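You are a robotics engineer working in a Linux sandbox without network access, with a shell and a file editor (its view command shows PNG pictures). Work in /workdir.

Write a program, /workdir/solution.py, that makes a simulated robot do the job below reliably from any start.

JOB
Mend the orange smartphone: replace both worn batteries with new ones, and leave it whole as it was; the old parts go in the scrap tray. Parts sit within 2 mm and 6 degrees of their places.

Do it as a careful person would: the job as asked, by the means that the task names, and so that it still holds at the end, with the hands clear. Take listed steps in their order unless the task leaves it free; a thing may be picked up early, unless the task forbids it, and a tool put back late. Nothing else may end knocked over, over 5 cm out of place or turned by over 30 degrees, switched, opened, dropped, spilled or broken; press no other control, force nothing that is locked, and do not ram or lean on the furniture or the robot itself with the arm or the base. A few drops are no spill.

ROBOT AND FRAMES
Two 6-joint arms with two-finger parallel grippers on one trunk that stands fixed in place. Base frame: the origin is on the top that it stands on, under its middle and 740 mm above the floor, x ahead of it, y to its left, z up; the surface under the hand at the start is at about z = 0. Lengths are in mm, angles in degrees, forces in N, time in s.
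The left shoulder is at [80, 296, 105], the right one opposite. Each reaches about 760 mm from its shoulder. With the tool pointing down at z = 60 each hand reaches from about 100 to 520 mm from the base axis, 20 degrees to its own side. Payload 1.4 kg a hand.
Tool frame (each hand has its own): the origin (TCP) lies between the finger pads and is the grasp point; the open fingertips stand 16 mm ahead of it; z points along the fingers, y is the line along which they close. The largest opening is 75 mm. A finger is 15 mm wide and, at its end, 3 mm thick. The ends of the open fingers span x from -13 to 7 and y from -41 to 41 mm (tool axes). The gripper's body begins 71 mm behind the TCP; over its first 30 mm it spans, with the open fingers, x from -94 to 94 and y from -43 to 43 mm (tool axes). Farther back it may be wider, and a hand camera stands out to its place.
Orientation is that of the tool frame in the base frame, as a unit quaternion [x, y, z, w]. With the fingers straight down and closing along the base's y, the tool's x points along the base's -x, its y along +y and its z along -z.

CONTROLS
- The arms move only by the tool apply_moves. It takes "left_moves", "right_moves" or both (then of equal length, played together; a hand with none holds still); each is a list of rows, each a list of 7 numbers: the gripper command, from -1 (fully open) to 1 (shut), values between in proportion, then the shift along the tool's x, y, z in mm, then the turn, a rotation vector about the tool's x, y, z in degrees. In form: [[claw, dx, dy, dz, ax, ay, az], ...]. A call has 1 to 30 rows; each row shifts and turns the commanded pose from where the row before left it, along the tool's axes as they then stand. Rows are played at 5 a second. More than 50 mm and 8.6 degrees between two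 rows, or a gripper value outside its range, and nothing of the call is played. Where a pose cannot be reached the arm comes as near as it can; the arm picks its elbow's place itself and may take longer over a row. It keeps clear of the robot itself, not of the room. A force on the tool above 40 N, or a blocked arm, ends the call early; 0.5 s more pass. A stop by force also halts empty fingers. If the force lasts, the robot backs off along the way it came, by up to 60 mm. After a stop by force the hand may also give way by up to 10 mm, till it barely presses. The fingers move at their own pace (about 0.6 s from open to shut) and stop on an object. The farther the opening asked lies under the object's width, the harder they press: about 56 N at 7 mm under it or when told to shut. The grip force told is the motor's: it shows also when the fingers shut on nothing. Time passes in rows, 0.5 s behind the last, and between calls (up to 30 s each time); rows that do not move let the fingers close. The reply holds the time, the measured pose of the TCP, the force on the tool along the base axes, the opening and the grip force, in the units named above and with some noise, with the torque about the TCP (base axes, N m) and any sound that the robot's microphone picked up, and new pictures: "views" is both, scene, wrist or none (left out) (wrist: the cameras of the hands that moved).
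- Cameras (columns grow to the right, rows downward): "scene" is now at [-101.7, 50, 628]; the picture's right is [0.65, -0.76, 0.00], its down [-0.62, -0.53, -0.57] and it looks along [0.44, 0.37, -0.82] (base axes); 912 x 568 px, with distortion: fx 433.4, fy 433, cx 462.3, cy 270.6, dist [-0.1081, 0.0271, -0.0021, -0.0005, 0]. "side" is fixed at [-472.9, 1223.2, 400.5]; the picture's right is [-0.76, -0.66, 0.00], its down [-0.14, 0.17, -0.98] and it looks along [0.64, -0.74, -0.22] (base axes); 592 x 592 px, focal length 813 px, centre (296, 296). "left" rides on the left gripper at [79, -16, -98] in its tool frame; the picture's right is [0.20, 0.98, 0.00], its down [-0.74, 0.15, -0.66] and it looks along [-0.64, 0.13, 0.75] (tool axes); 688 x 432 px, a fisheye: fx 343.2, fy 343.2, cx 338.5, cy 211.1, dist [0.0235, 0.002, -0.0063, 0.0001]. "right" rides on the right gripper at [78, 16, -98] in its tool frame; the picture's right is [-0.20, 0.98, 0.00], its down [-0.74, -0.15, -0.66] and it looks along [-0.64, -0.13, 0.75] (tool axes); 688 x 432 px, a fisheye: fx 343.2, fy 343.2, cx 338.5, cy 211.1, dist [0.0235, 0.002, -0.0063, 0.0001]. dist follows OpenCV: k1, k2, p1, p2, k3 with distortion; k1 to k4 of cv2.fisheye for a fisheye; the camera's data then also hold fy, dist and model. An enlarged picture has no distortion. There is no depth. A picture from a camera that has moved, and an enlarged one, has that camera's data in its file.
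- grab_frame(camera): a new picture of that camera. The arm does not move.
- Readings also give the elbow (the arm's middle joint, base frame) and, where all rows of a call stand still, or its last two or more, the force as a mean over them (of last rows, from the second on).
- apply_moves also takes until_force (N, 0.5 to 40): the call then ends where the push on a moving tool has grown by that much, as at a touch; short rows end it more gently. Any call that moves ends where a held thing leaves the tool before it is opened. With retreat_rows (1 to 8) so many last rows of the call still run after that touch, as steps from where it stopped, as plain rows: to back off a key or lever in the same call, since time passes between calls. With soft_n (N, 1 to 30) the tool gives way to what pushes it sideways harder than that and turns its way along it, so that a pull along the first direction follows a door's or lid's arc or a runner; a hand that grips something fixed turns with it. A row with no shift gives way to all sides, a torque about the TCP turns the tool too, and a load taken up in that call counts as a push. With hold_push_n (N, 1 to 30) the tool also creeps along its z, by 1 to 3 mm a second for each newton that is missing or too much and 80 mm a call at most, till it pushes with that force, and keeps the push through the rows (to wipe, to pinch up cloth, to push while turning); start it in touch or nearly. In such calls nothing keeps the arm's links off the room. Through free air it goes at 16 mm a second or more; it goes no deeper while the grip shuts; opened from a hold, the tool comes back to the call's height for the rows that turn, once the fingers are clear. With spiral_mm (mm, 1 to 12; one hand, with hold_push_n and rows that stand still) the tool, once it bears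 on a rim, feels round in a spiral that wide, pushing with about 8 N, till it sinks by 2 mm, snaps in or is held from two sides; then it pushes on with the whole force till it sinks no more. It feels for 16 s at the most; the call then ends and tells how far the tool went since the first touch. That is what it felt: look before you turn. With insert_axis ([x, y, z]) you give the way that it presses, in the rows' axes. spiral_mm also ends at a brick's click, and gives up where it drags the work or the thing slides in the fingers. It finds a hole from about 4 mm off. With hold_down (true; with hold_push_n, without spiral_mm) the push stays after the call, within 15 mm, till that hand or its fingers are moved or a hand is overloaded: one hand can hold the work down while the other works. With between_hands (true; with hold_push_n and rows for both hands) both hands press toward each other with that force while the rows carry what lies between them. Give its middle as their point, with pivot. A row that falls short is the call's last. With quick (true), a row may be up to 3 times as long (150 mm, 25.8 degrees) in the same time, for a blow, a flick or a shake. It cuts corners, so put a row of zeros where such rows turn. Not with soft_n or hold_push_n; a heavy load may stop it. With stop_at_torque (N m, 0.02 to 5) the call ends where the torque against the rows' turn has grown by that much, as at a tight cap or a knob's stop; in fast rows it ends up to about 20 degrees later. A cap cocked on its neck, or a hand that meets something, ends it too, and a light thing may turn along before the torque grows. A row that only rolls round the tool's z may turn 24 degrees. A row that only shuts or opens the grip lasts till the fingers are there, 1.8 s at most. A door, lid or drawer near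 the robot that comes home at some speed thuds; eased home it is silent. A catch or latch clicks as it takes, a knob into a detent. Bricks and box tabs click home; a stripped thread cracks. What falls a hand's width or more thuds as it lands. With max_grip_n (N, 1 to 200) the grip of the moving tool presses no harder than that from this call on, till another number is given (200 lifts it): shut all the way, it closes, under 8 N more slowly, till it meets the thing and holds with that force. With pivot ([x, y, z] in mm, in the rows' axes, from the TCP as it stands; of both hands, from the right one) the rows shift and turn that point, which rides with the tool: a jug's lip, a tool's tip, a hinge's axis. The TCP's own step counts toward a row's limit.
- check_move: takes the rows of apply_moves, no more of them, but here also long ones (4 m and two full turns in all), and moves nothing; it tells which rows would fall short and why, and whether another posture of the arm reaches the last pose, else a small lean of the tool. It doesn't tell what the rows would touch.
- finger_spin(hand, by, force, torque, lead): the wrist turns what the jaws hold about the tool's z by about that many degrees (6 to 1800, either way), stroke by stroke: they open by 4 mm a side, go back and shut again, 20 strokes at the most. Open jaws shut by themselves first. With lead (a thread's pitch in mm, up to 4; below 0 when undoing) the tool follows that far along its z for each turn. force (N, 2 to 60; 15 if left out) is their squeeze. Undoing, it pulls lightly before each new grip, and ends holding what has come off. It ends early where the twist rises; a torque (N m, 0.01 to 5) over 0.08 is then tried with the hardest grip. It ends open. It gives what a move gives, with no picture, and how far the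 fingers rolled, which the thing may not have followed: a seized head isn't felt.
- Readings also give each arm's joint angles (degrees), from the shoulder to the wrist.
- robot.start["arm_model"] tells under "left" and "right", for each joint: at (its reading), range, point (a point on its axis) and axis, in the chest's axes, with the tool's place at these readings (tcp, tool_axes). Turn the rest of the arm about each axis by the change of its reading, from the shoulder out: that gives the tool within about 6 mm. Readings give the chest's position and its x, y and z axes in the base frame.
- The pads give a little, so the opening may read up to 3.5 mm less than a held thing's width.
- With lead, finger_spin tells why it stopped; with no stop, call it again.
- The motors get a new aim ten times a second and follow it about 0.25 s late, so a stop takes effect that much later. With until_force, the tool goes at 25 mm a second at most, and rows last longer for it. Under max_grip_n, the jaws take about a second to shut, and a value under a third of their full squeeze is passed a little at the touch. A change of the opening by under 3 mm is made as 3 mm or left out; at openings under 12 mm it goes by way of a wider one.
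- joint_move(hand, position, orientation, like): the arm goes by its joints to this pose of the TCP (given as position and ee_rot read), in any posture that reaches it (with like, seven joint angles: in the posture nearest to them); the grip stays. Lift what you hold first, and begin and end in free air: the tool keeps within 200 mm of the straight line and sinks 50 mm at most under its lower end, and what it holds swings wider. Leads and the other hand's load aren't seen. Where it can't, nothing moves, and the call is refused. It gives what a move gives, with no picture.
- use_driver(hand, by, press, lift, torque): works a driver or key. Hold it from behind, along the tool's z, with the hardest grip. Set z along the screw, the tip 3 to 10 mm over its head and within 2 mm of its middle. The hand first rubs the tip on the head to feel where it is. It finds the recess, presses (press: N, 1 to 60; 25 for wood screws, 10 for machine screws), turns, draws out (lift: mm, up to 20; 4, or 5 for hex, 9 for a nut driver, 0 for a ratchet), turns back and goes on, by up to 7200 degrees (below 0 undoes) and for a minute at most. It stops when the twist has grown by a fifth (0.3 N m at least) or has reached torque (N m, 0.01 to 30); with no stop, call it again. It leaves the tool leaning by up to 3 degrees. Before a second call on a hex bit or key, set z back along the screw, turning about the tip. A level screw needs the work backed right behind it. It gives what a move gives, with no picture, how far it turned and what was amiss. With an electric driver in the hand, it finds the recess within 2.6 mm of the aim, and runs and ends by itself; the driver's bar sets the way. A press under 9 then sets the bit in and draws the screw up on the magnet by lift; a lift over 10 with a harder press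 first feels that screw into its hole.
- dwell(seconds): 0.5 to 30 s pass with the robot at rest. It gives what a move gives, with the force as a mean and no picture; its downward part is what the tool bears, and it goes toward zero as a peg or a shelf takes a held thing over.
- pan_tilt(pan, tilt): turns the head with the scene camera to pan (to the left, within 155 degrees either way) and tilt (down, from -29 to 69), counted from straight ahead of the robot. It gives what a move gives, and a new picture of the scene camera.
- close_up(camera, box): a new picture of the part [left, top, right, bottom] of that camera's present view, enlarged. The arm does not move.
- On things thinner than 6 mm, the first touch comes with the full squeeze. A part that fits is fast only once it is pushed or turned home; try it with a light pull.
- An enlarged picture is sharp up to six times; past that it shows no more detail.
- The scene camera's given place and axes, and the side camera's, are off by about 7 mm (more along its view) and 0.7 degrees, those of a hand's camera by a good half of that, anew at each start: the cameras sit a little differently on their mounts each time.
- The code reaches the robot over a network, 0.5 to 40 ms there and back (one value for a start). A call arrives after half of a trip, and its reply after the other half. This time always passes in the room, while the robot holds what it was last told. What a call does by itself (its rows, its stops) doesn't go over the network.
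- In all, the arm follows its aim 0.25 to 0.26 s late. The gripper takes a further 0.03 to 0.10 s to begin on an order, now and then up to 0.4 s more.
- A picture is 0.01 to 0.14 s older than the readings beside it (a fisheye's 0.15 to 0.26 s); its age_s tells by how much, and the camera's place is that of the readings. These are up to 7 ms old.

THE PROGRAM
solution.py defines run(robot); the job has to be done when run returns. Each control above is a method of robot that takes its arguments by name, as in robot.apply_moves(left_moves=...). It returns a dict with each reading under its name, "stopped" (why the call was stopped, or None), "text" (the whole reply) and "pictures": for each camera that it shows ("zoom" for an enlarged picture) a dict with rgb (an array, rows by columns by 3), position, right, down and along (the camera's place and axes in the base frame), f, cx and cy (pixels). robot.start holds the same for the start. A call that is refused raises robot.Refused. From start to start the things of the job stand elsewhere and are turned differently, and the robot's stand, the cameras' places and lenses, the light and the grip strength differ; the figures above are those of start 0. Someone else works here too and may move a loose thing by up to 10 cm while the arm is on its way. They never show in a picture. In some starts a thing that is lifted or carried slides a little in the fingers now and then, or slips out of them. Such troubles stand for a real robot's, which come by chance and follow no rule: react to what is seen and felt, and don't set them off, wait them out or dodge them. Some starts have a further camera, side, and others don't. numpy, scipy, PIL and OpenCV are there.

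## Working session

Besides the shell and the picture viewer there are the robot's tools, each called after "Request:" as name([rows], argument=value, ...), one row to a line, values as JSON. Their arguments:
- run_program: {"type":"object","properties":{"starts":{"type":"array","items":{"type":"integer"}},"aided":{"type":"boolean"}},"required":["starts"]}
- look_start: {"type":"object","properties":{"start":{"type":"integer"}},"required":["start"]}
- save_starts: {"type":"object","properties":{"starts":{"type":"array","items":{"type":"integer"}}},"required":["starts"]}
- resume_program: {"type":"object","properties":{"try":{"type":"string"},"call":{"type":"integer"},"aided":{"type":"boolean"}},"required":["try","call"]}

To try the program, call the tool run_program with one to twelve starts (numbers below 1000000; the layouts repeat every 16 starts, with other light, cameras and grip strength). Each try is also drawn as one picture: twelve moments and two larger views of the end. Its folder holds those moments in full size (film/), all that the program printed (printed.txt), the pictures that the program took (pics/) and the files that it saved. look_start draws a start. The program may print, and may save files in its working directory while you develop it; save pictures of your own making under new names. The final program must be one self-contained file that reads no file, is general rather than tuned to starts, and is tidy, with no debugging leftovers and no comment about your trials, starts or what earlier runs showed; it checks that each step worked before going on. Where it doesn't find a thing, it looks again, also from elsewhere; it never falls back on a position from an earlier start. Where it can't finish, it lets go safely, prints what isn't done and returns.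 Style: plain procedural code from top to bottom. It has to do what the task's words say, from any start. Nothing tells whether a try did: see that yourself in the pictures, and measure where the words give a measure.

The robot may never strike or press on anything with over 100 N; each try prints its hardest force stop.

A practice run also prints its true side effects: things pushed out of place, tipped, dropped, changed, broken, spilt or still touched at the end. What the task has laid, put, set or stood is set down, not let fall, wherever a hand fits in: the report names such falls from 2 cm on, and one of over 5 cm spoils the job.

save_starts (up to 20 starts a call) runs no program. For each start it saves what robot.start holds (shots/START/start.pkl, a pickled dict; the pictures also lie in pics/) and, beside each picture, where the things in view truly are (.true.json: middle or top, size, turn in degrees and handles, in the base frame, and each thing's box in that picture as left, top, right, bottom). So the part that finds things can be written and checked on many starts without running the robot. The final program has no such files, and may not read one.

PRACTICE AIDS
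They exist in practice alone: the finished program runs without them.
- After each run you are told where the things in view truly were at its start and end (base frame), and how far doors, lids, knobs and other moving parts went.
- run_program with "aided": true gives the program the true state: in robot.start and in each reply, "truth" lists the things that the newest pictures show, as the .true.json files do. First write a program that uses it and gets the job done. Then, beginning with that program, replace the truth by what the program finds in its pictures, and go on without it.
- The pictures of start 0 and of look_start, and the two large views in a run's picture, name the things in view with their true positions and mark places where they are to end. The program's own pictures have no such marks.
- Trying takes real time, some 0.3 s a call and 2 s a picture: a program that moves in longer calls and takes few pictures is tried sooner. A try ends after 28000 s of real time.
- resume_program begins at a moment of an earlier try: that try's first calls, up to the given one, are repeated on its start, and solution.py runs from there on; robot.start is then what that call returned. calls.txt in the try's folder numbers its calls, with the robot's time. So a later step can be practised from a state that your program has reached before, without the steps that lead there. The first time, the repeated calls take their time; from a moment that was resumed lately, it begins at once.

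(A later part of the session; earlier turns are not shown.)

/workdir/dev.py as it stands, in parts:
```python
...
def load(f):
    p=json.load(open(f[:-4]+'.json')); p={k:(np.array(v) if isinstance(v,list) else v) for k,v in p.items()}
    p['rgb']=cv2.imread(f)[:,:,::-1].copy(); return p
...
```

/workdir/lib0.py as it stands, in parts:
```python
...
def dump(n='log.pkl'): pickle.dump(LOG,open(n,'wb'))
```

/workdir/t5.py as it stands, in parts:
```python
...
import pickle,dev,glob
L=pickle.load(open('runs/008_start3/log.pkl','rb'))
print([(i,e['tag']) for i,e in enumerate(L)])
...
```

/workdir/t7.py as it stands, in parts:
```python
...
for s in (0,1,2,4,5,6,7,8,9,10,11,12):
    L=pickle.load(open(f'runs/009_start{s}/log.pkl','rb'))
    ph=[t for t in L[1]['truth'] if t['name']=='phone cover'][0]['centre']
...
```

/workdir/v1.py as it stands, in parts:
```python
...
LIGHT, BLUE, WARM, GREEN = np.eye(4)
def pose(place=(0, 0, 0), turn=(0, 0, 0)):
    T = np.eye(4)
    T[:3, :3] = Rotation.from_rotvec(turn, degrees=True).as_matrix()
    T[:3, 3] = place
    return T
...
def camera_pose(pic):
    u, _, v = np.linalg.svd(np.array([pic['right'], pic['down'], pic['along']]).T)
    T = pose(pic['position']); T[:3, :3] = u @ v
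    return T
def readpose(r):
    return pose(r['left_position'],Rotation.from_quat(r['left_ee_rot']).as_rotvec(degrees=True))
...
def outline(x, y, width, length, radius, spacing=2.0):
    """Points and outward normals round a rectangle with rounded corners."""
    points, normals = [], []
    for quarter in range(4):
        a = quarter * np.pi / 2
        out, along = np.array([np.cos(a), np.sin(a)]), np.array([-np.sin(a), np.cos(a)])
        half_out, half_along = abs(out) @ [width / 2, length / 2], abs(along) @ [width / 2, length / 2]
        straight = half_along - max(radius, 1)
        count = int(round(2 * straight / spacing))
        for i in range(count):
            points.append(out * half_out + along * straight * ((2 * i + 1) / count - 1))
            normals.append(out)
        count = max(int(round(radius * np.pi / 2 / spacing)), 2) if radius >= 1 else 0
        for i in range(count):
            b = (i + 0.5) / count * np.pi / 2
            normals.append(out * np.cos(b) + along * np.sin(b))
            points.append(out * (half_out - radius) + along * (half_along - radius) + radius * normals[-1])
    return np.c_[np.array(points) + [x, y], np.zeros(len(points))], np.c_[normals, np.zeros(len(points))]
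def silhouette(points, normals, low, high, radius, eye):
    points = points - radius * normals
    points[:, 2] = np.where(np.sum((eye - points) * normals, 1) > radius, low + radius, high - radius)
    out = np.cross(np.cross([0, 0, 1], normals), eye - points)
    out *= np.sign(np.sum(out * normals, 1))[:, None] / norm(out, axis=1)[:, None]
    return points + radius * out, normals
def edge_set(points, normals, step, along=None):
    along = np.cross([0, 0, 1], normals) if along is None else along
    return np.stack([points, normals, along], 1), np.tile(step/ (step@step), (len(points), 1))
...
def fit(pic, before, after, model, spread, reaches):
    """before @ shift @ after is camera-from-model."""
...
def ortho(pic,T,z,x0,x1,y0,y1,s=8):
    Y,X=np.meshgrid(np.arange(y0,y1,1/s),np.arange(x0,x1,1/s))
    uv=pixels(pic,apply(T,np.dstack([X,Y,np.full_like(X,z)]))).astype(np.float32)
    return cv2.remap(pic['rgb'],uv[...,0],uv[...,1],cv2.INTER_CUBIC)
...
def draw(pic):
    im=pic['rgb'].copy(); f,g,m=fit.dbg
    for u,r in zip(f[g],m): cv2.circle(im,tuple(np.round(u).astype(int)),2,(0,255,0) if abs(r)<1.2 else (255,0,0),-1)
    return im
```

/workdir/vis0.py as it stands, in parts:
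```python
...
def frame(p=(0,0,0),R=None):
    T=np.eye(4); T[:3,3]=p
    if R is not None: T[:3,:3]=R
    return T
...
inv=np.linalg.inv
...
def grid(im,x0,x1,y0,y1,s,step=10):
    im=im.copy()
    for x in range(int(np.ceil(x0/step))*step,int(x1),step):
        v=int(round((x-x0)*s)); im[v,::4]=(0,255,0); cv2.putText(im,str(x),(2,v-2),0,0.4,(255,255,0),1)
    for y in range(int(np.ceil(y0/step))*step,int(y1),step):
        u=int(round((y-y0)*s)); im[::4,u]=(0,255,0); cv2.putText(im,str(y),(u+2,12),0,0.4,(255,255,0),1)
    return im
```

View /workdir/tmp/a.png

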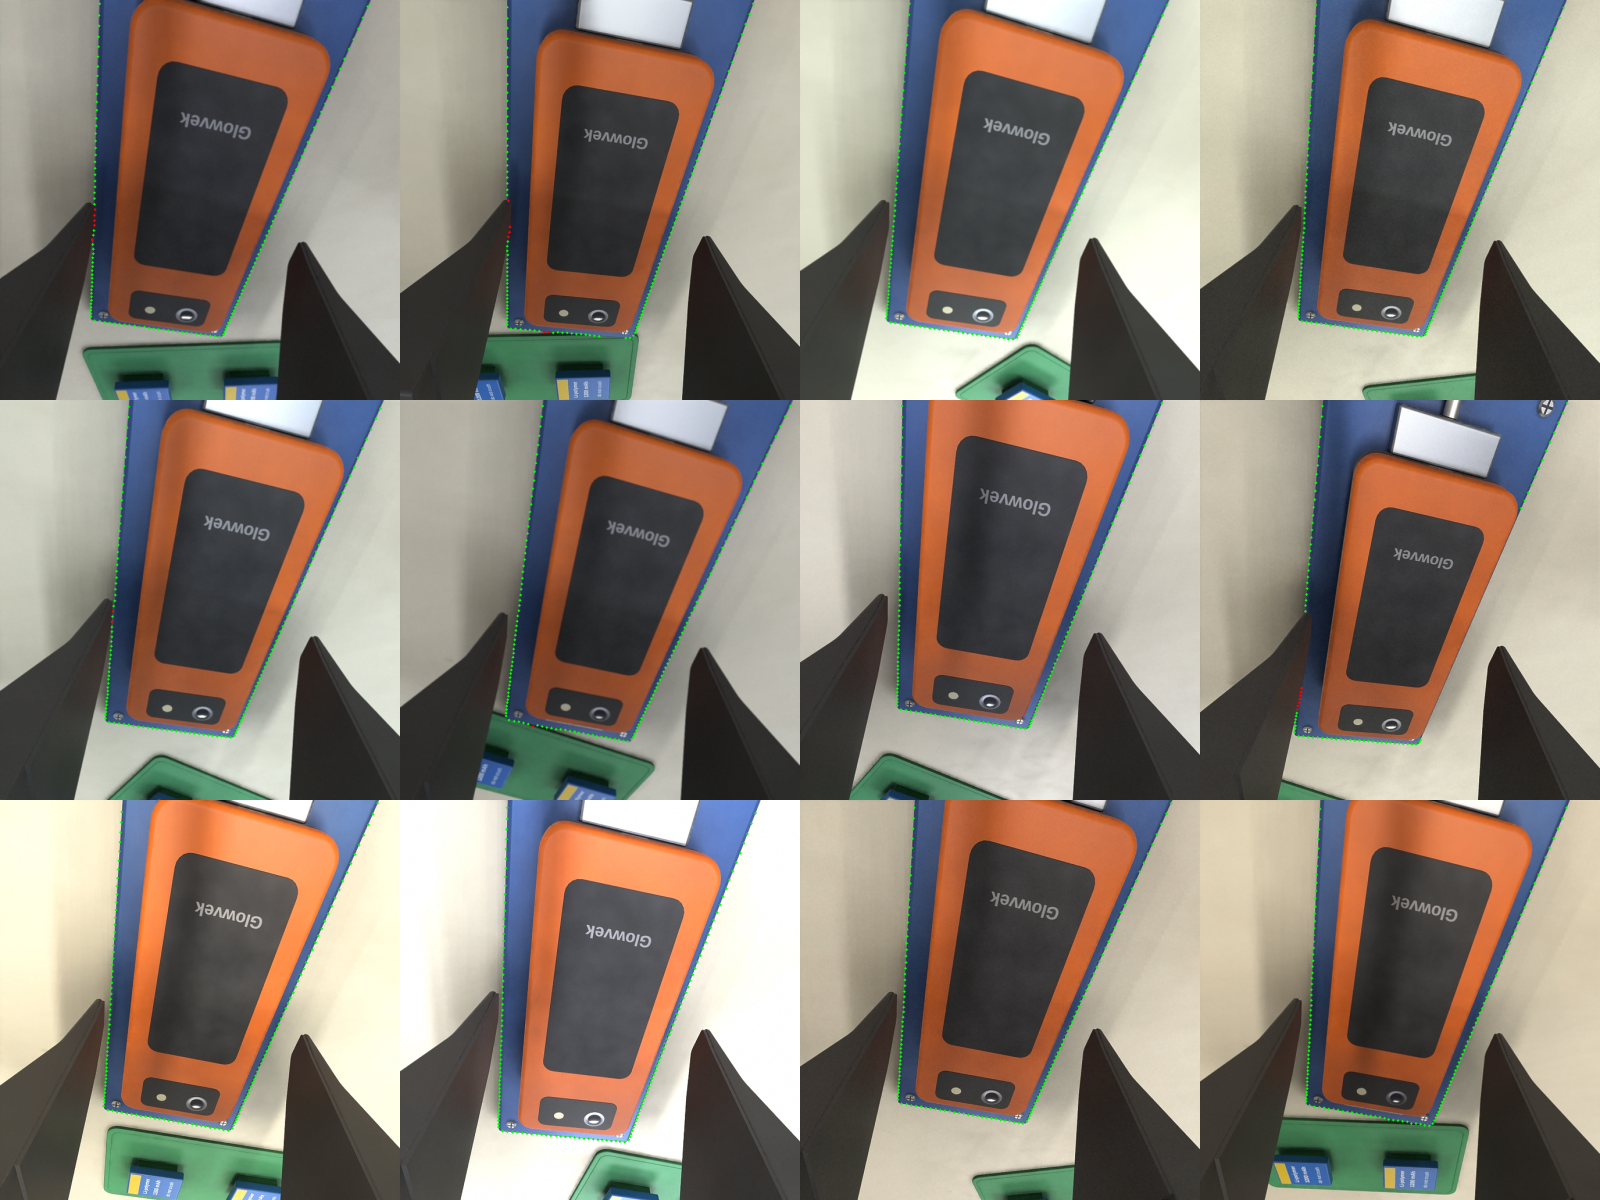

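View /workdir/tmp/b.png

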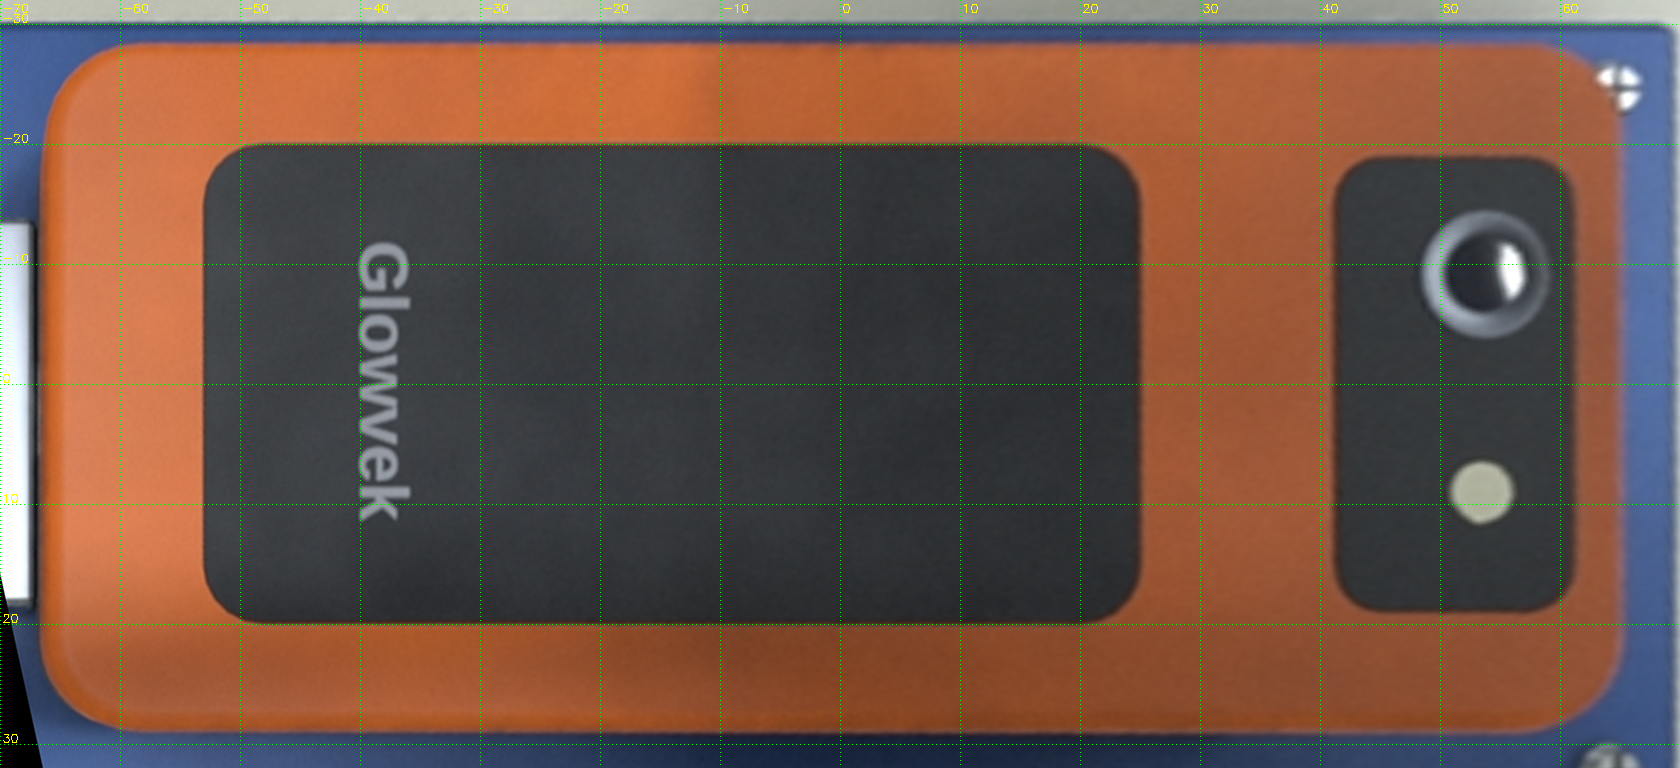

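```bash
cd /workdir && cat > t8.py <<'E'
from v1 import *
from vis0 import grid
import pickle
def bat(eye): return edge_set(*silhouette(*outline(0,0,40,30,0.8,1.5),-7,0,.8,eye),0.7*BLUE)
out=[];ims=[]
for s in (0,2,4,5,6,7,9,10,11,12):
    L=pickle.load(open(f'runs/009_start{s}/log.pkl','rb'))
    for i in (8,9):
        e=L[i]; b=L[8]['truth'][0]; p=e['pic']; read=readpose(e['r']); A=inv(camera_pose(p))@read; B=inv(read)@pose([*b['centre'][:2],17],[0,0,b['yaw']+90])
        if i==9: B=last@B
        X,sc,sd=fit(p,A,B,bat,(8,8,8,2,2,2),(70,40,25,10,4) if i==8 else (20,10,4))
        last=X
        e['T']=A@X@B; e['s']=s; out.append(e); p.pop('soft')
    print(s,round(sc,2),sd,p['f'])
    ims.append(cv2.resize(draw(p),(400,400),interpolation=cv2.INTER_AREA))
pickle.dump(out,open('tmp/B.pkl','wb'))
cv2.imwrite('tmp/a.png',np.vstack([np.hstack(ims[i:i+5]) for i in (0,5)])[:,:,::-1])
e=out[7]; a=grid(ortho(e['pic'],e['T'],0,-25,25,-20,20,14),-25,25,-20,20,14,5)
L=pickle.load(open('runs/008_start3/log.pkl','rb'))
def lock(e):
    T=inv(e['tool']@S3); p=e['pic']; read=e['tool']
    X,sc,sd=fit(p,inv(S3),inv(read),plate_model,(3,3,3,1,1,1),(8,4)); e['T']=inv(S3)@X@inv(read); return e
S3=pose([2.78,-.08,.21])@inv(readpose(L[0]['r']))@camera_pose(L[0]['pic'])@pose(turn=[.04,.26,-.17])
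e=lock(L[20]); b=grid(ortho(e['pic'],e['T'],29,-25,25,-46,-6,14),-25,25,-46,-6,14,5)
e=lock(L[2]); c=grid(ortho(e['pic'],e['T'],22,-25,25,-100,-60,14),-25,25,-100,-60,14,5)
cv2.imwrite('tmp/b.png',np.hstack([a,b,c])[:,:,::-1])
E
python3 t8.py
```

```text
0 0.11 [1.63 1.91 0.89 1.48 1.05 0.53] 1360.4
2 0.51 [0.29 0.72 1.17 0.77 1.57 0.43] 1360.4
4 0.72 [1.83 0.75 0.58 0.45 1.13 0.26] 1360.4
5 0.61 [0.85 0.87 0.47 0.59 0.7  0.23] 1360.4
6 0.51 [0.5  0.75 1.1  0.79 1.62 0.42] 1360.4
7 0.74 [0.71 0.54 0.22 0.44 0.6  0.15] 1360.4
9 0.72 [0.83 0.79 0.25 0.55 0.64 0.21] 1360.4
10 0.62 [0.69 0.77 0.51 0.57 0.66 0.23] 1360.4
11 0.73 [0.81 0.81 0.25 0.56 0.62 0.2 ] 1360.4
12 0.73 [0.92 0.84 0.23 0.56 0.66 0.2 ] 1360.4
```

View /workdir/tmp/a.png

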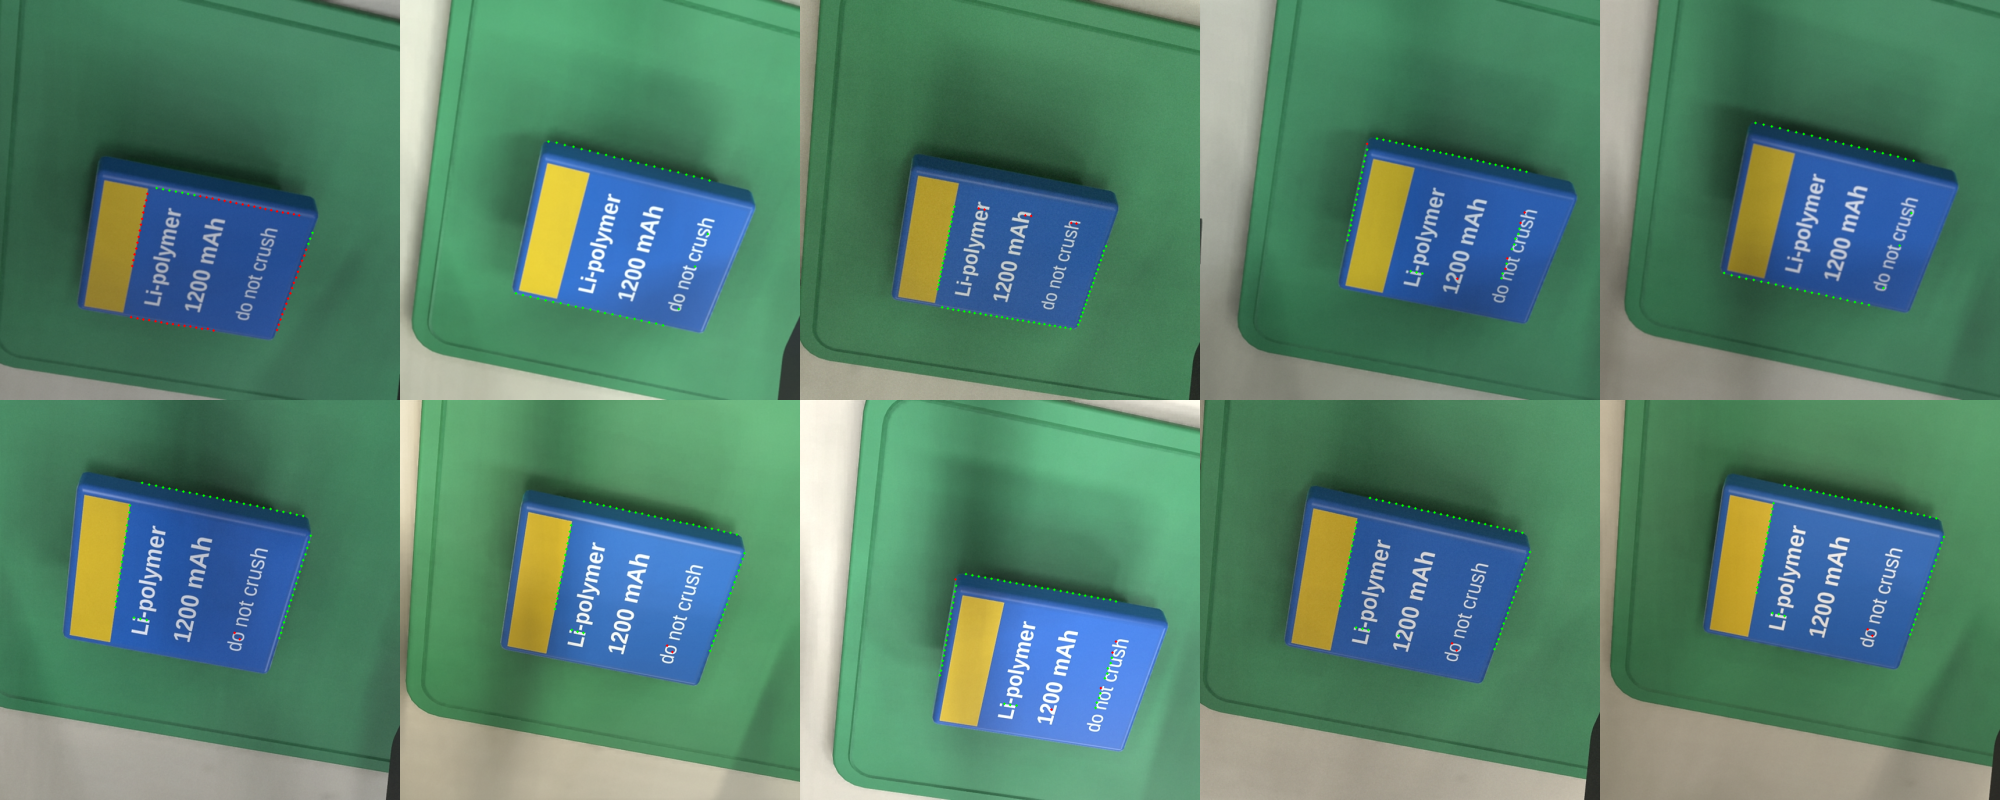

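View /workdir/tmp/b.png

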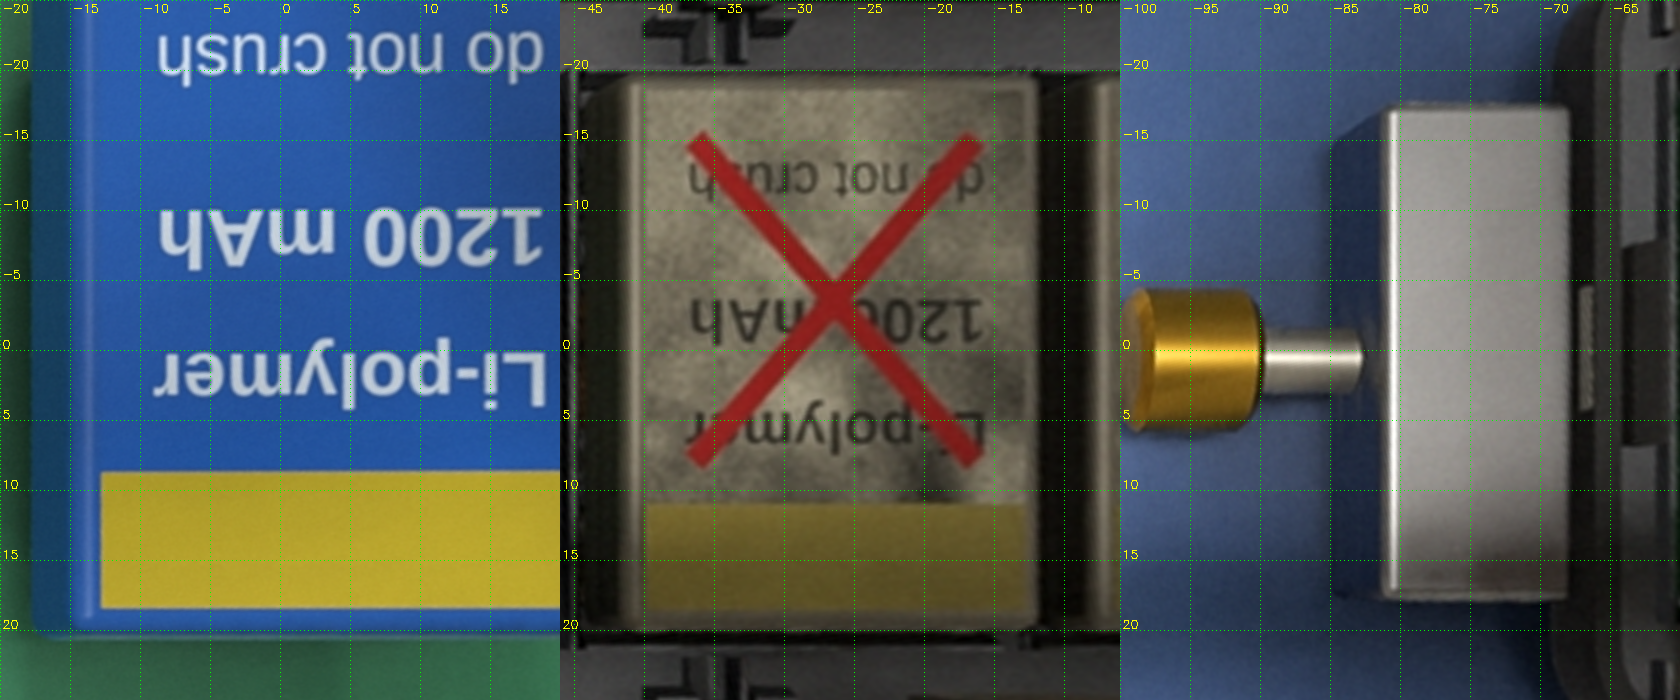

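```bash
cd /workdir && cat > p1.py <<'E'
from types import SimpleNamespace

import cv2
import numpy as np
from numpy.linalg import inv, norm
from scipy.spatial.transform import Rotation

# ---------------------------------------------------------------- the things

TABLE, BLACK, ORANGE, COPPER = (190, 188, 175), (52, 52, 54), (205, 100, 48), (175, 95, 45)
WHITE, METAL, RED, GREEN_MAT = (195, 193, 180), (175, 175, 168), (170, 45, 45), (62, 135, 90)
CELL_BLUE, CELL_YELLOW, DULL, DULL_YELLOW = (45, 100, 185), (205, 180, 55), (135, 128, 105), (130, 115, 52)

# A part's frame lies in the middle of its top; the fingers close along its x.
# A mark is (colour, colour under it, x, y, width, length, corner radius, turn).
# A rim is (depth, edge radius) of the outline, for parts that stand out from the table.
COVER = dict(name='cover', size=(58, 132, 10), corner=8, colour=ORANGE, rim=None,
             marks=[(BLACK, ORANGE, 0, -14, 40, 78, 5, 0), (BLACK, ORANGE, 0, 51, 38, 20, 4, 0)])
SPEAKER = dict(name='speaker', size=(48, 26, 8.4), corner=0, colour=WHITE, rim=None,
               marks=[(BLACK, WHITE, 0, -5.2, 32, 12, 3, 0)])
COIL = dict(name='coil', size=(48, 36, 8.4), corner=0, colour=BLACK, rim=(1.5, 0.3),
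            marks=[(COPPER, BLACK, 0, 0, 33, 33, 16.5, 0), (BLACK, COPPER, 0, 0, 14, 14, 7, 0)])
SHIELD = dict(name='shield', size=(48, 30, 8.4), corner=0, colour=METAL, rim=None,
              marks=[(RED, METAL, 0, 9.5, 40, 7, 0, 0)]
              + [(BLACK, METAL, x, y, 2.3, 2.3, 1.15, 0) for x in (-14, 0, 14) for y in (-9, -2)])
WORN_CELL = dict(name='worn battery', size=(40, 30, 7), corner=1, colour=DULL, rim=None,
                 marks=[(DULL_YELLOW, DULL, 14.75, 0, 7.5, 27, 0, 0)]
                 + [(RED, DULL, -3.6, 0, 30, 2, 0, turn) for turn in (-41.5, 41.5)])
NEW_CELL = dict(name='new battery', size=(40, 30, 7), corner=1, colour=CELL_BLUE, rim=(7, 1),
                marks=[(CELL_YELLOW, CELL_BLUE, 14.75, 0, 7.5, 27, 0, 0)])

LIGHT, BLUE, WARM, GREEN = np.eye(4)


# ---------------------------------------------------------------- geometry

def pose(place=(0, 0, 0), turn=(0, 0, 0)):
    T = np.eye(4)
    T[:3, :3] = Rotation.from_rotvec(turn, degrees=True).as_matrix()
    T[:3, 3] = place
    return T


def level(place, yaw):
    return pose(place, (0, 0, yaw))


def place_of(T):
    return T[:3, 3].copy()


def turn_of(T):
    return Rotation.from_matrix(T[:3, :3]).as_rotvec(degrees=True)


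def yaw_of(T):
    return np.degrees(np.arctan2(T[1, 0], T[0, 0]))


def tilt_of(T):
    return np.degrees(np.arccos(np.clip(T[2, 2], -1, 1)))


def wrap(angle):
    return (angle + 180) % 360 - 180


def apply(T, points):
    return np.asarray(points, float) @ T[:3, :3].T + T[:3, 3]


def outline(x, y, width, length, radius, turn=0, spacing=1.5):
    """Points and outward normals round a rectangle with rounded corners."""
    points, normals = [], []
    half = np.array([width, length, 0]) / 2
    for quarter in range(4):
        out, along = level((0, 0, 0), 90 * quarter)[:3, :2].T
        straight = abs(along) @ half - max(radius, 1)
        count = round(2 * straight / spacing)
        for i in range(count):
            normals.append(out)
            points.append(out * half + along * straight * ((2 * i + 1) / count - 1))
        count = max(round(radius * np.pi / 2 / spacing), 2) if radius > 1 else 0
        for i in range(count):
            angle = (i + 0.5) / count * np.pi / 2
            normals.append(out * np.cos(angle) + along * np.sin(angle))
            points.append((out + along) * (half - radius) + radius * normals[-1])
    T = level((x, y, 0), turn)
    return apply(T, points), np.array(normals) @ T[:3, :3].T


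def silhouette(points, normals, bottom, top, radius, eye):
    """The outline of a slab with rounded edges as it shows from the eye."""
    points = points - radius * normals
    faces_eye = np.sum((eye - points) * normals, 1) > radius
    points[:, 2] = np.where(faces_eye, bottom + radius, top - radius)
    out = np.cross(np.cross([0, 0, 1], normals), eye - points)
    out *= (np.sign(np.sum(out * normals, 1)) / norm(out, axis=1))[:, None]
    return points + radius * out, normals


# ---------------------------------------------------------------- pictures

def camera_pose(pic):
    T = pose(pic['position'])
    T[:3, :3] = Rotation.from_matrix(np.array([pic['right'], pic['down'], pic['along']]).T).as_matrix()
    return T


def pixels(pic, points):
    """Where points, given in the camera's frame, show in its picture."""
    xy = points[..., :2] / np.maximum(points[..., 2:], 1)
    if pic.get('model') == 'radial':
        r2 = np.minimum(np.sum(xy * xy, -1, keepdims=True), 4)
        xy = xy * (1 + pic['dist'][0] * r2 + pic['dist'][1] * r2 ** 2)
    return xy * pic['f'] + [pic['cx'], pic['cy']]


def tones(rgb):
    """Brightness, blueness, warmth and greenness, in logs so that shade and exposure hardly matter."""
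    r, g, b = np.moveaxis(np.log(np.asarray(rgb, np.float32) + 8), -1, 0)
    return np.stack([(r + g + b) / 3, np.maximum(b - r, 0), np.maximum(r - b, 0), g - (r + b) / 2], -1)


def top_view(pic, camera, plane, reach, scale=1.0):
    """The picture as seen square on a plane; columns run along the plane's x, rows along its y."""
    steps = np.arange(-round(reach * scale), round(reach * scale) + 1) / scale
    x, y = np.meshgrid(steps, steps)
    at = pixels(pic, apply(inv(camera) @ plane, np.dstack([x, y, 0 * x]))).astype(np.float32)
    return cv2.remap(pic['soft'], at[..., 0], at[..., 1], cv2.INTER_LINEAR, borderValue=TABLE)


def soften(pic):
    return dict(pic, soft=cv2.GaussianBlur(pic['rgb'].astype(np.float32), (0, 0), 0.7))


def edge_set(points, normals, step, along=None):
    """Edge samples: place, normal, direction, and the change of tones from outside to inside."""
    along = np.cross([0, 0, 1], normals) if along is None else along
    return np.hstack([points, normals, along, np.tile(step / (step @ step), (len(points), 1))])


def plate_edges(eye):
    """The blue clamp plate and its sliding jaw, in the phone's frame."""
    plate = silhouette(*outline(0, 0, 83.86, 199.64, 0, spacing=3), 0, 9.84, 2.64, eye)
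    return edge_set(*plate, 0.7 * BLUE)


def part_edges(part, eye):
    sets = [edge_set(*outline(*shape), tones(colour) - tones(under)) for colour, under, *shape in part.marks]
    if part.rim:
        points, normals = outline(0, 0, *part.size[:2], part.corner)
        step = tones(part.colour) - tones(TABLE)
        step = step * BLUE if step @ BLUE > 0.5 else step
        sets.append(edge_set(*silhouette(points, normals, -part.rim[0], 0, part.rim[1], eye), step))
    return np.vstack(sets)


def finger_edges(opening):
    """The lower edges of the pads and the outer edges of the fingertips, in the tool's frame."""
    sets, along = [], np.linspace(0, 1, 12)[:, None]
    for side in (-1, 1):
        for start, run, normal in (((5, opening / 2, 16), (-9, 0, 0), -1), ((7, opening / 2 + 3.04, 14), (0, 2.16, -12), 1)):
            start, run = np.array([start, run]) * [1, side, 1]
            sets.append(edge_set(start + along * run, np.tile([0, normal * side, 0], (12, 1)), -LIGHT,
                                 np.tile(run / norm(run), (12, 1))))
    return np.vstack(sets)


def find_edges(pic, seen_from, edges, reach):
    """Looks across each edge sample, up to reach pixels, for its change of tones."""
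    points, normals, along, steps = np.split(edges, [3, 6, 9], 1)
    at = pixels(pic, apply(seen_from, points))
    along = pixels(pic, apply(seen_from, points + 0.1 * along)) - at
    along /= norm(along, axis=1)[:, None]
    across = along[:, ::-1] * [1, -1]
    across *= np.sign(np.sum(across * (pixels(pic, apply(seen_from, points + 0.1 * normals)) - at), 1))[:, None]
    offsets = np.arange(-reach - 4, reach + 5)
    colours = 0
    for aside in (-1.5, 0, 1.5):
        line = (at[:, None] + offsets[:, None] * across[:, None] + aside * along[:, None]).astype(np.float32)
        colours += cv2.remap(pic['soft'], line[..., 0], line[..., 1], cv2.INTER_LINEAR, borderMode=cv2.BORDER_REPLICATE) / 3
    height = np.sum(tones(colours) * steps[:, None], 2)
    drop = np.lib.stride_tricks.sliding_window_view(height, 9, 1) @ [0, 0.3, 0.4, 0.3, 0, -0.3, -0.4, -0.3, 0]
    best = np.argmax(drop * (1 - 0.4 * (offsets[4:-4] / reach) ** 2), 1)
    rows = np.arange(len(edges))
    window = colours[rows[:, None], best[:, None] + np.arange(9)]
    outside = window[:, -2:].mean(1, keepdims=True)
    change = window[:, :2].mean(1, keepdims=True) - outside
    inside_share = np.sum((window[:, 1:-1] - outside) * change, 2) / np.maximum(np.sum(change ** 2, 2), 1)
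    found = at + (offsets[best + 4] - 3.5 + np.clip(inside_share, 0, 1).sum(1))[:, None] * across
    in_view = (found > 4).all(1) & (found < np.array(pic['rgb'].shape[1::-1]) - 5).all(1)
    return found, across, in_view & (drop[rows, best] > 0.35)


def fit(pic, before, after, edges_for, spread, reaches):
    """Finds the small shift with which before @ shift @ after lays a model on the picture.

    Returns the shift and the share of the model's edges that then agree with the picture."""
    x, spread = np.zeros(6), np.array(spread, float)
    for reach in reaches:
        seen_from = before @ pose(x[:3], x[3:]) @ after
        edges = edges_for(place_of(inv(seen_from)))
        found, across, good = find_edges(pic, seen_from, edges, reach)

        def misses(v):
            at = pixels(pic, apply(before @ pose(v[:3], v[3:]) @ after, edges[good, :3]))
            return np.sum((at - found[good]) * across[good], 1)

        for i in range(8):
            miss = misses(x)
            slope = np.array([misses(x + 1e-3 * unit) - miss for unit in np.eye(6)]) / 1e-3
            weighted = slope / (1 + (miss / max(reach * 0.65 ** i, 1)) ** 2) ** 2
            x = x - np.linalg.solve(weighted @ slope.T + np.diag(spread ** -2), weighted @ miss + x / spread ** 2)
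    fit.dbg = (found, good, misses(x), np.sqrt(np.diag(inv(weighted @ slope.T + np.diag(spread ** -2)))))  # DEV
    return pose(x[:3], x[3:]), np.sum(abs(misses(x)) < 1.2) / len(edges)


def fit_part(pic, camera, part, guess, spread, reaches):
    shift, agreed = fit(pic, inv(camera) @ guess, np.eye(4), lambda eye: part_edges(part, eye), spread, reaches)
    return guess @ shift, agreed


def template(part):
    """The part's top on the table, painted at one pixel to the millimetre."""
    half = np.array(part.size[:2]) // 2 + 4
    image = np.full((*(4 * (2 * half[::-1].astype(int) + 1)), 3), TABLE, np.float32)
    for colour, _, *shape in [(part.colour, TABLE, 0, 0, *part.size[:2], part.corner, 0)] + part.marks:
        corners = (outline(*shape, spacing=0.3)[0][:, :2] + half) * 4 + 1.5
        cv2.fillPoly(image, [np.round(corners).astype(np.int32)], colour)
    return tones(cv2.GaussianBlur(cv2.resize(image, None, fx=0.25, fy=0.25, interpolation=cv2.INTER_AREA), (0, 0), 0.8))


def matches(pic, camera, part, around, reach, turn):
    """Likeness and pose of the places that look most like the part, within reach and turn of a pose."""
    wanted = template(part)
    margin = max(wanted.shape) // 2
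    found = []
    for yaw in sorted(np.arange(-turn, turn + 1, 6), key=abs):
        plane = level(place_of(around), yaw_of(around) + yaw)
        view = tones(cv2.GaussianBlur(top_view(pic, camera, plane, reach + margin), (0, 0), 0.6))
        product = cv2.matchTemplate(view, wanted - wanted.mean((0, 1)), cv2.TM_CCORR)
        area = wanted.shape[1::-1]
        cut = tuple(slice(n // 2, -(n // 2)) for n in wanted.shape[:2])
        variance = (cv2.blur(view ** 2, area) - cv2.blur(view, area) ** 2).sum(2)[cut]
        likeness = 2 * product / np.prod(area) / (variance + wanted.var((0, 1)).sum())
        for _ in range(3):
            _, best, _, at = cv2.minMaxLoc(likeness)
            found.append((best, plane @ pose((*(np.array(at) - np.array(likeness.shape[::-1]) // 2), 0))))
            cv2.circle(likeness, at, 20, -1, -1)
    kept = []
    for best, where in sorted(found, key=lambda match: -match[0]):
        if best > 0.45 and all(norm(place_of(where) - place_of(other)) > 20 for _, other in kept):
            kept.append((best, where))
    return kept[:4]
E
cat > d1.py <<'E'
from p1 import *
import pickle
np.set_printoptions(precision=2,suppress=True,linewidth=200)
NS=SimpleNamespace
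def six(T): return np.r_[T[:3,3],turn_of(T)]
def readpose(r): return pose(r['left_position'],Rotation.from_quat(r['left_ee_rot']).as_rotvec(degrees=True))
def draw(pic,im=None):
    im=pic['rgb'].copy() if im is None else im; f,g,m,_=fit.dbg
    for u,r in zip(f[g],m): cv2.circle(im,tuple(np.round(u).astype(int)),1,(0,255,0) if abs(r)<1.2 else (255,0,255),-1)
    return im
def mont(ims,nc,W=None,out='tmp/a.png'):
    ims=[cv2.resize(i,(W,W),interpolation=cv2.INTER_AREA) if W else i for i in ims]
    while len(ims)%nc: ims.append(np.zeros_like(ims[0]))
    cv2.imwrite(out,np.vstack([np.hstack(ims[i:i+nc]) for i in range(0,len(ims),nc)])[:,:,::-1].astype(np.uint8))
def crop(pic,T,im,h=150):
    c=pixels(pic,apply(T,[0,0,0])); return cv2.getRectSubPix(im,(2*h,2*h),(round(c[0])+.5,round(c[1])+.5))
E
cat > t8.py <<'E'
from d1 import *
import time
out=[];ims=[]; part=NS(**NEW_CELL)
for s in (0,1,2,4,5,6,7,8,9,10,11,12):
    L=pickle.load(open(f'runs/009_start{s}/log.pkl','rb'))
    b=L[8]['truth'][0]; g=level([*b['centre'][:2],17],b['yaw']+90)
    for i in (6,7,8,9):
        e=L[i]; p=soften(e['pic']); cam=camera_pose(p); t=time.time()
        if i<9:
            m=matches(p,cam,part,g,100,180); t=time.time()-t
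            res=[fit_part(p,cam,part,w,(3,3,6,3,3,4),(12,6,3)) for _,w in m]
            print(s,i,round(t,1),[(round(a,2),six(inv(g)@T)[[0,1,2,5]].round(),round(sc,2)) for (a,w),(T,sc) in zip(m,res)])
            if res: last=min(res,key=lambda r:norm(place_of(inv(g)@r[0])))[0]
        if i>6:
            T,sc=fit_part(p,cam,part,last,(3,3,3,3,3,4),(8,4)); 
            if i>7: e['T']=inv(cam)@T; e['s']=s; out.append(e)
    ims.append(crop(p,inv(cam)@T,draw(p),240))
pickle.dump(out,open('tmp/B.pkl','wb'))
mont(ims,4)
E
python3 t8.py
```

```text
0 6 0.8 []
0 7 0.8 [(0.56, array([ -47.,  -77.,   -0., -105.]), np.float64(0.27)), (0.49, array([ 3.,  6., 10., -0.]), np.float64(0.93))]
0 8 0.8 [(0.5, array([ 3.,  3.,  7., -1.]), np.float64(0.95))]
1 6 0.8 []
1 7 0.8 [(0.56, array([-4.,  8.,  2.,  3.]), np.float64(0.95)), (0.55, array([-53., -70., -16., -97.]), np.float64(0.36))]
1 8 0.8 [(0.6, array([-39., -68.,  -0.,  -6.]), np.float64(0.14)), (0.55, array([-3.,  8.,  1.,  2.]), np.float64(0.95))]
2 6 0.8 []
2 7 0.8 [(0.52, array([-7.,  2.,  7., -3.]), np.float64(0.95)), (0.52, array([ 83., -46.,  -1.,  25.]), np.float64(0.19)), (0.48, array([  62.,  -56.,   -1., -154.]), np.float64(0.15))]
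2 8 0.8 [(0.54, array([-5.,  2.,  3., -2.]), np.float64(0.85)), (0.48, array([ 64., -43.,   1.,  84.]), np.float64(0.01))]
4 6 0.8 []
4 7 0.8 [(0.53, array([-2., 11.,  4.,  0.]), np.float64(0.95))]
4 8 0.8 [(0.55, array([-2.,  7.,  0., -0.]), np.float64(0.95))]
5 6 0.7 []
5 7 0.8 [(0.57, array([-12.,   4.,   3.,  -1.]), np.float64(0.95))]
5 8 0.8 [(0.6, array([-10.,   1.,   0.,  -1.]), np.float64(0.95))]
6 6 0.8 []
6 7 0.8 [(0.54, array([-7.,  0.,  4., -2.]), np.float64(0.86)), (0.52, array([-18., -66.,  -0.,   9.]), np.float64(0.14))]
6 8 0.8 [(0.56, array([-5., -1., -2., -2.]), np.float64(0.95))]
7 6 0.8 [(0.45, array([-1.,  7., -3., -0.]), np.float64(0.61))]
7 7 0.8 [(0.59, array([  4., -10.,   8.,  -1.]), np.float64(0.96))]
7 8 0.8 [(0.6, array([  5., -11.,   5.,   0.]), np.float64(0.92))]
8 6 0.7 []
8 7 0.8 [(0.5, array([-14.,  38.,   9.,   1.]), np.float64(0.65))]
8 8 0.8 [(0.52, array([-18.,  19.,   2.,  -2.]), np.float64(0.95))]
9 6 0.7 []
9 7 0.8 [(0.59, array([-4., -4.,  3., -0.]), np.float64(0.95)), (0.51, array([-85.,  -4.,   4.,  -0.]), np.float64(0.89))]
9 8 0.8 [(0.59, array([-2., -7.,  3., -0.]), np.float64(0.95))]
10 6 0.8 []
10 7 0.8 [(0.49, array([-12.,   7.,   6.,   1.]), np.float64(0.95))]
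10 8 0.8 [(0.48, array([-9.,  4.,  5.,  1.]), np.float64(0.82))]
11 6 0.7 []
11 7 0.8 [(0.59, array([ 1., -7.,  2., -1.]), np.float64(0.95))]
11 8 0.8 [(0.62, array([ 1., -8.,  1., -1.]), np.float64(0.95))]
12 6 0.8 [(0.48, array([-2., -2., -7., -0.]), np.float64(0.79))]
12 7 0.8 [(0.61, array([-0., -9., -2.,  0.]), np.float64(0.95)), (0.5, array([-81.,  -9.,   1.,   0.]), np.float64(0.92))]
12 8 0.8 [(0.6, array([  0., -10.,  -3.,  -0.]), np.float64(0.95))]
```

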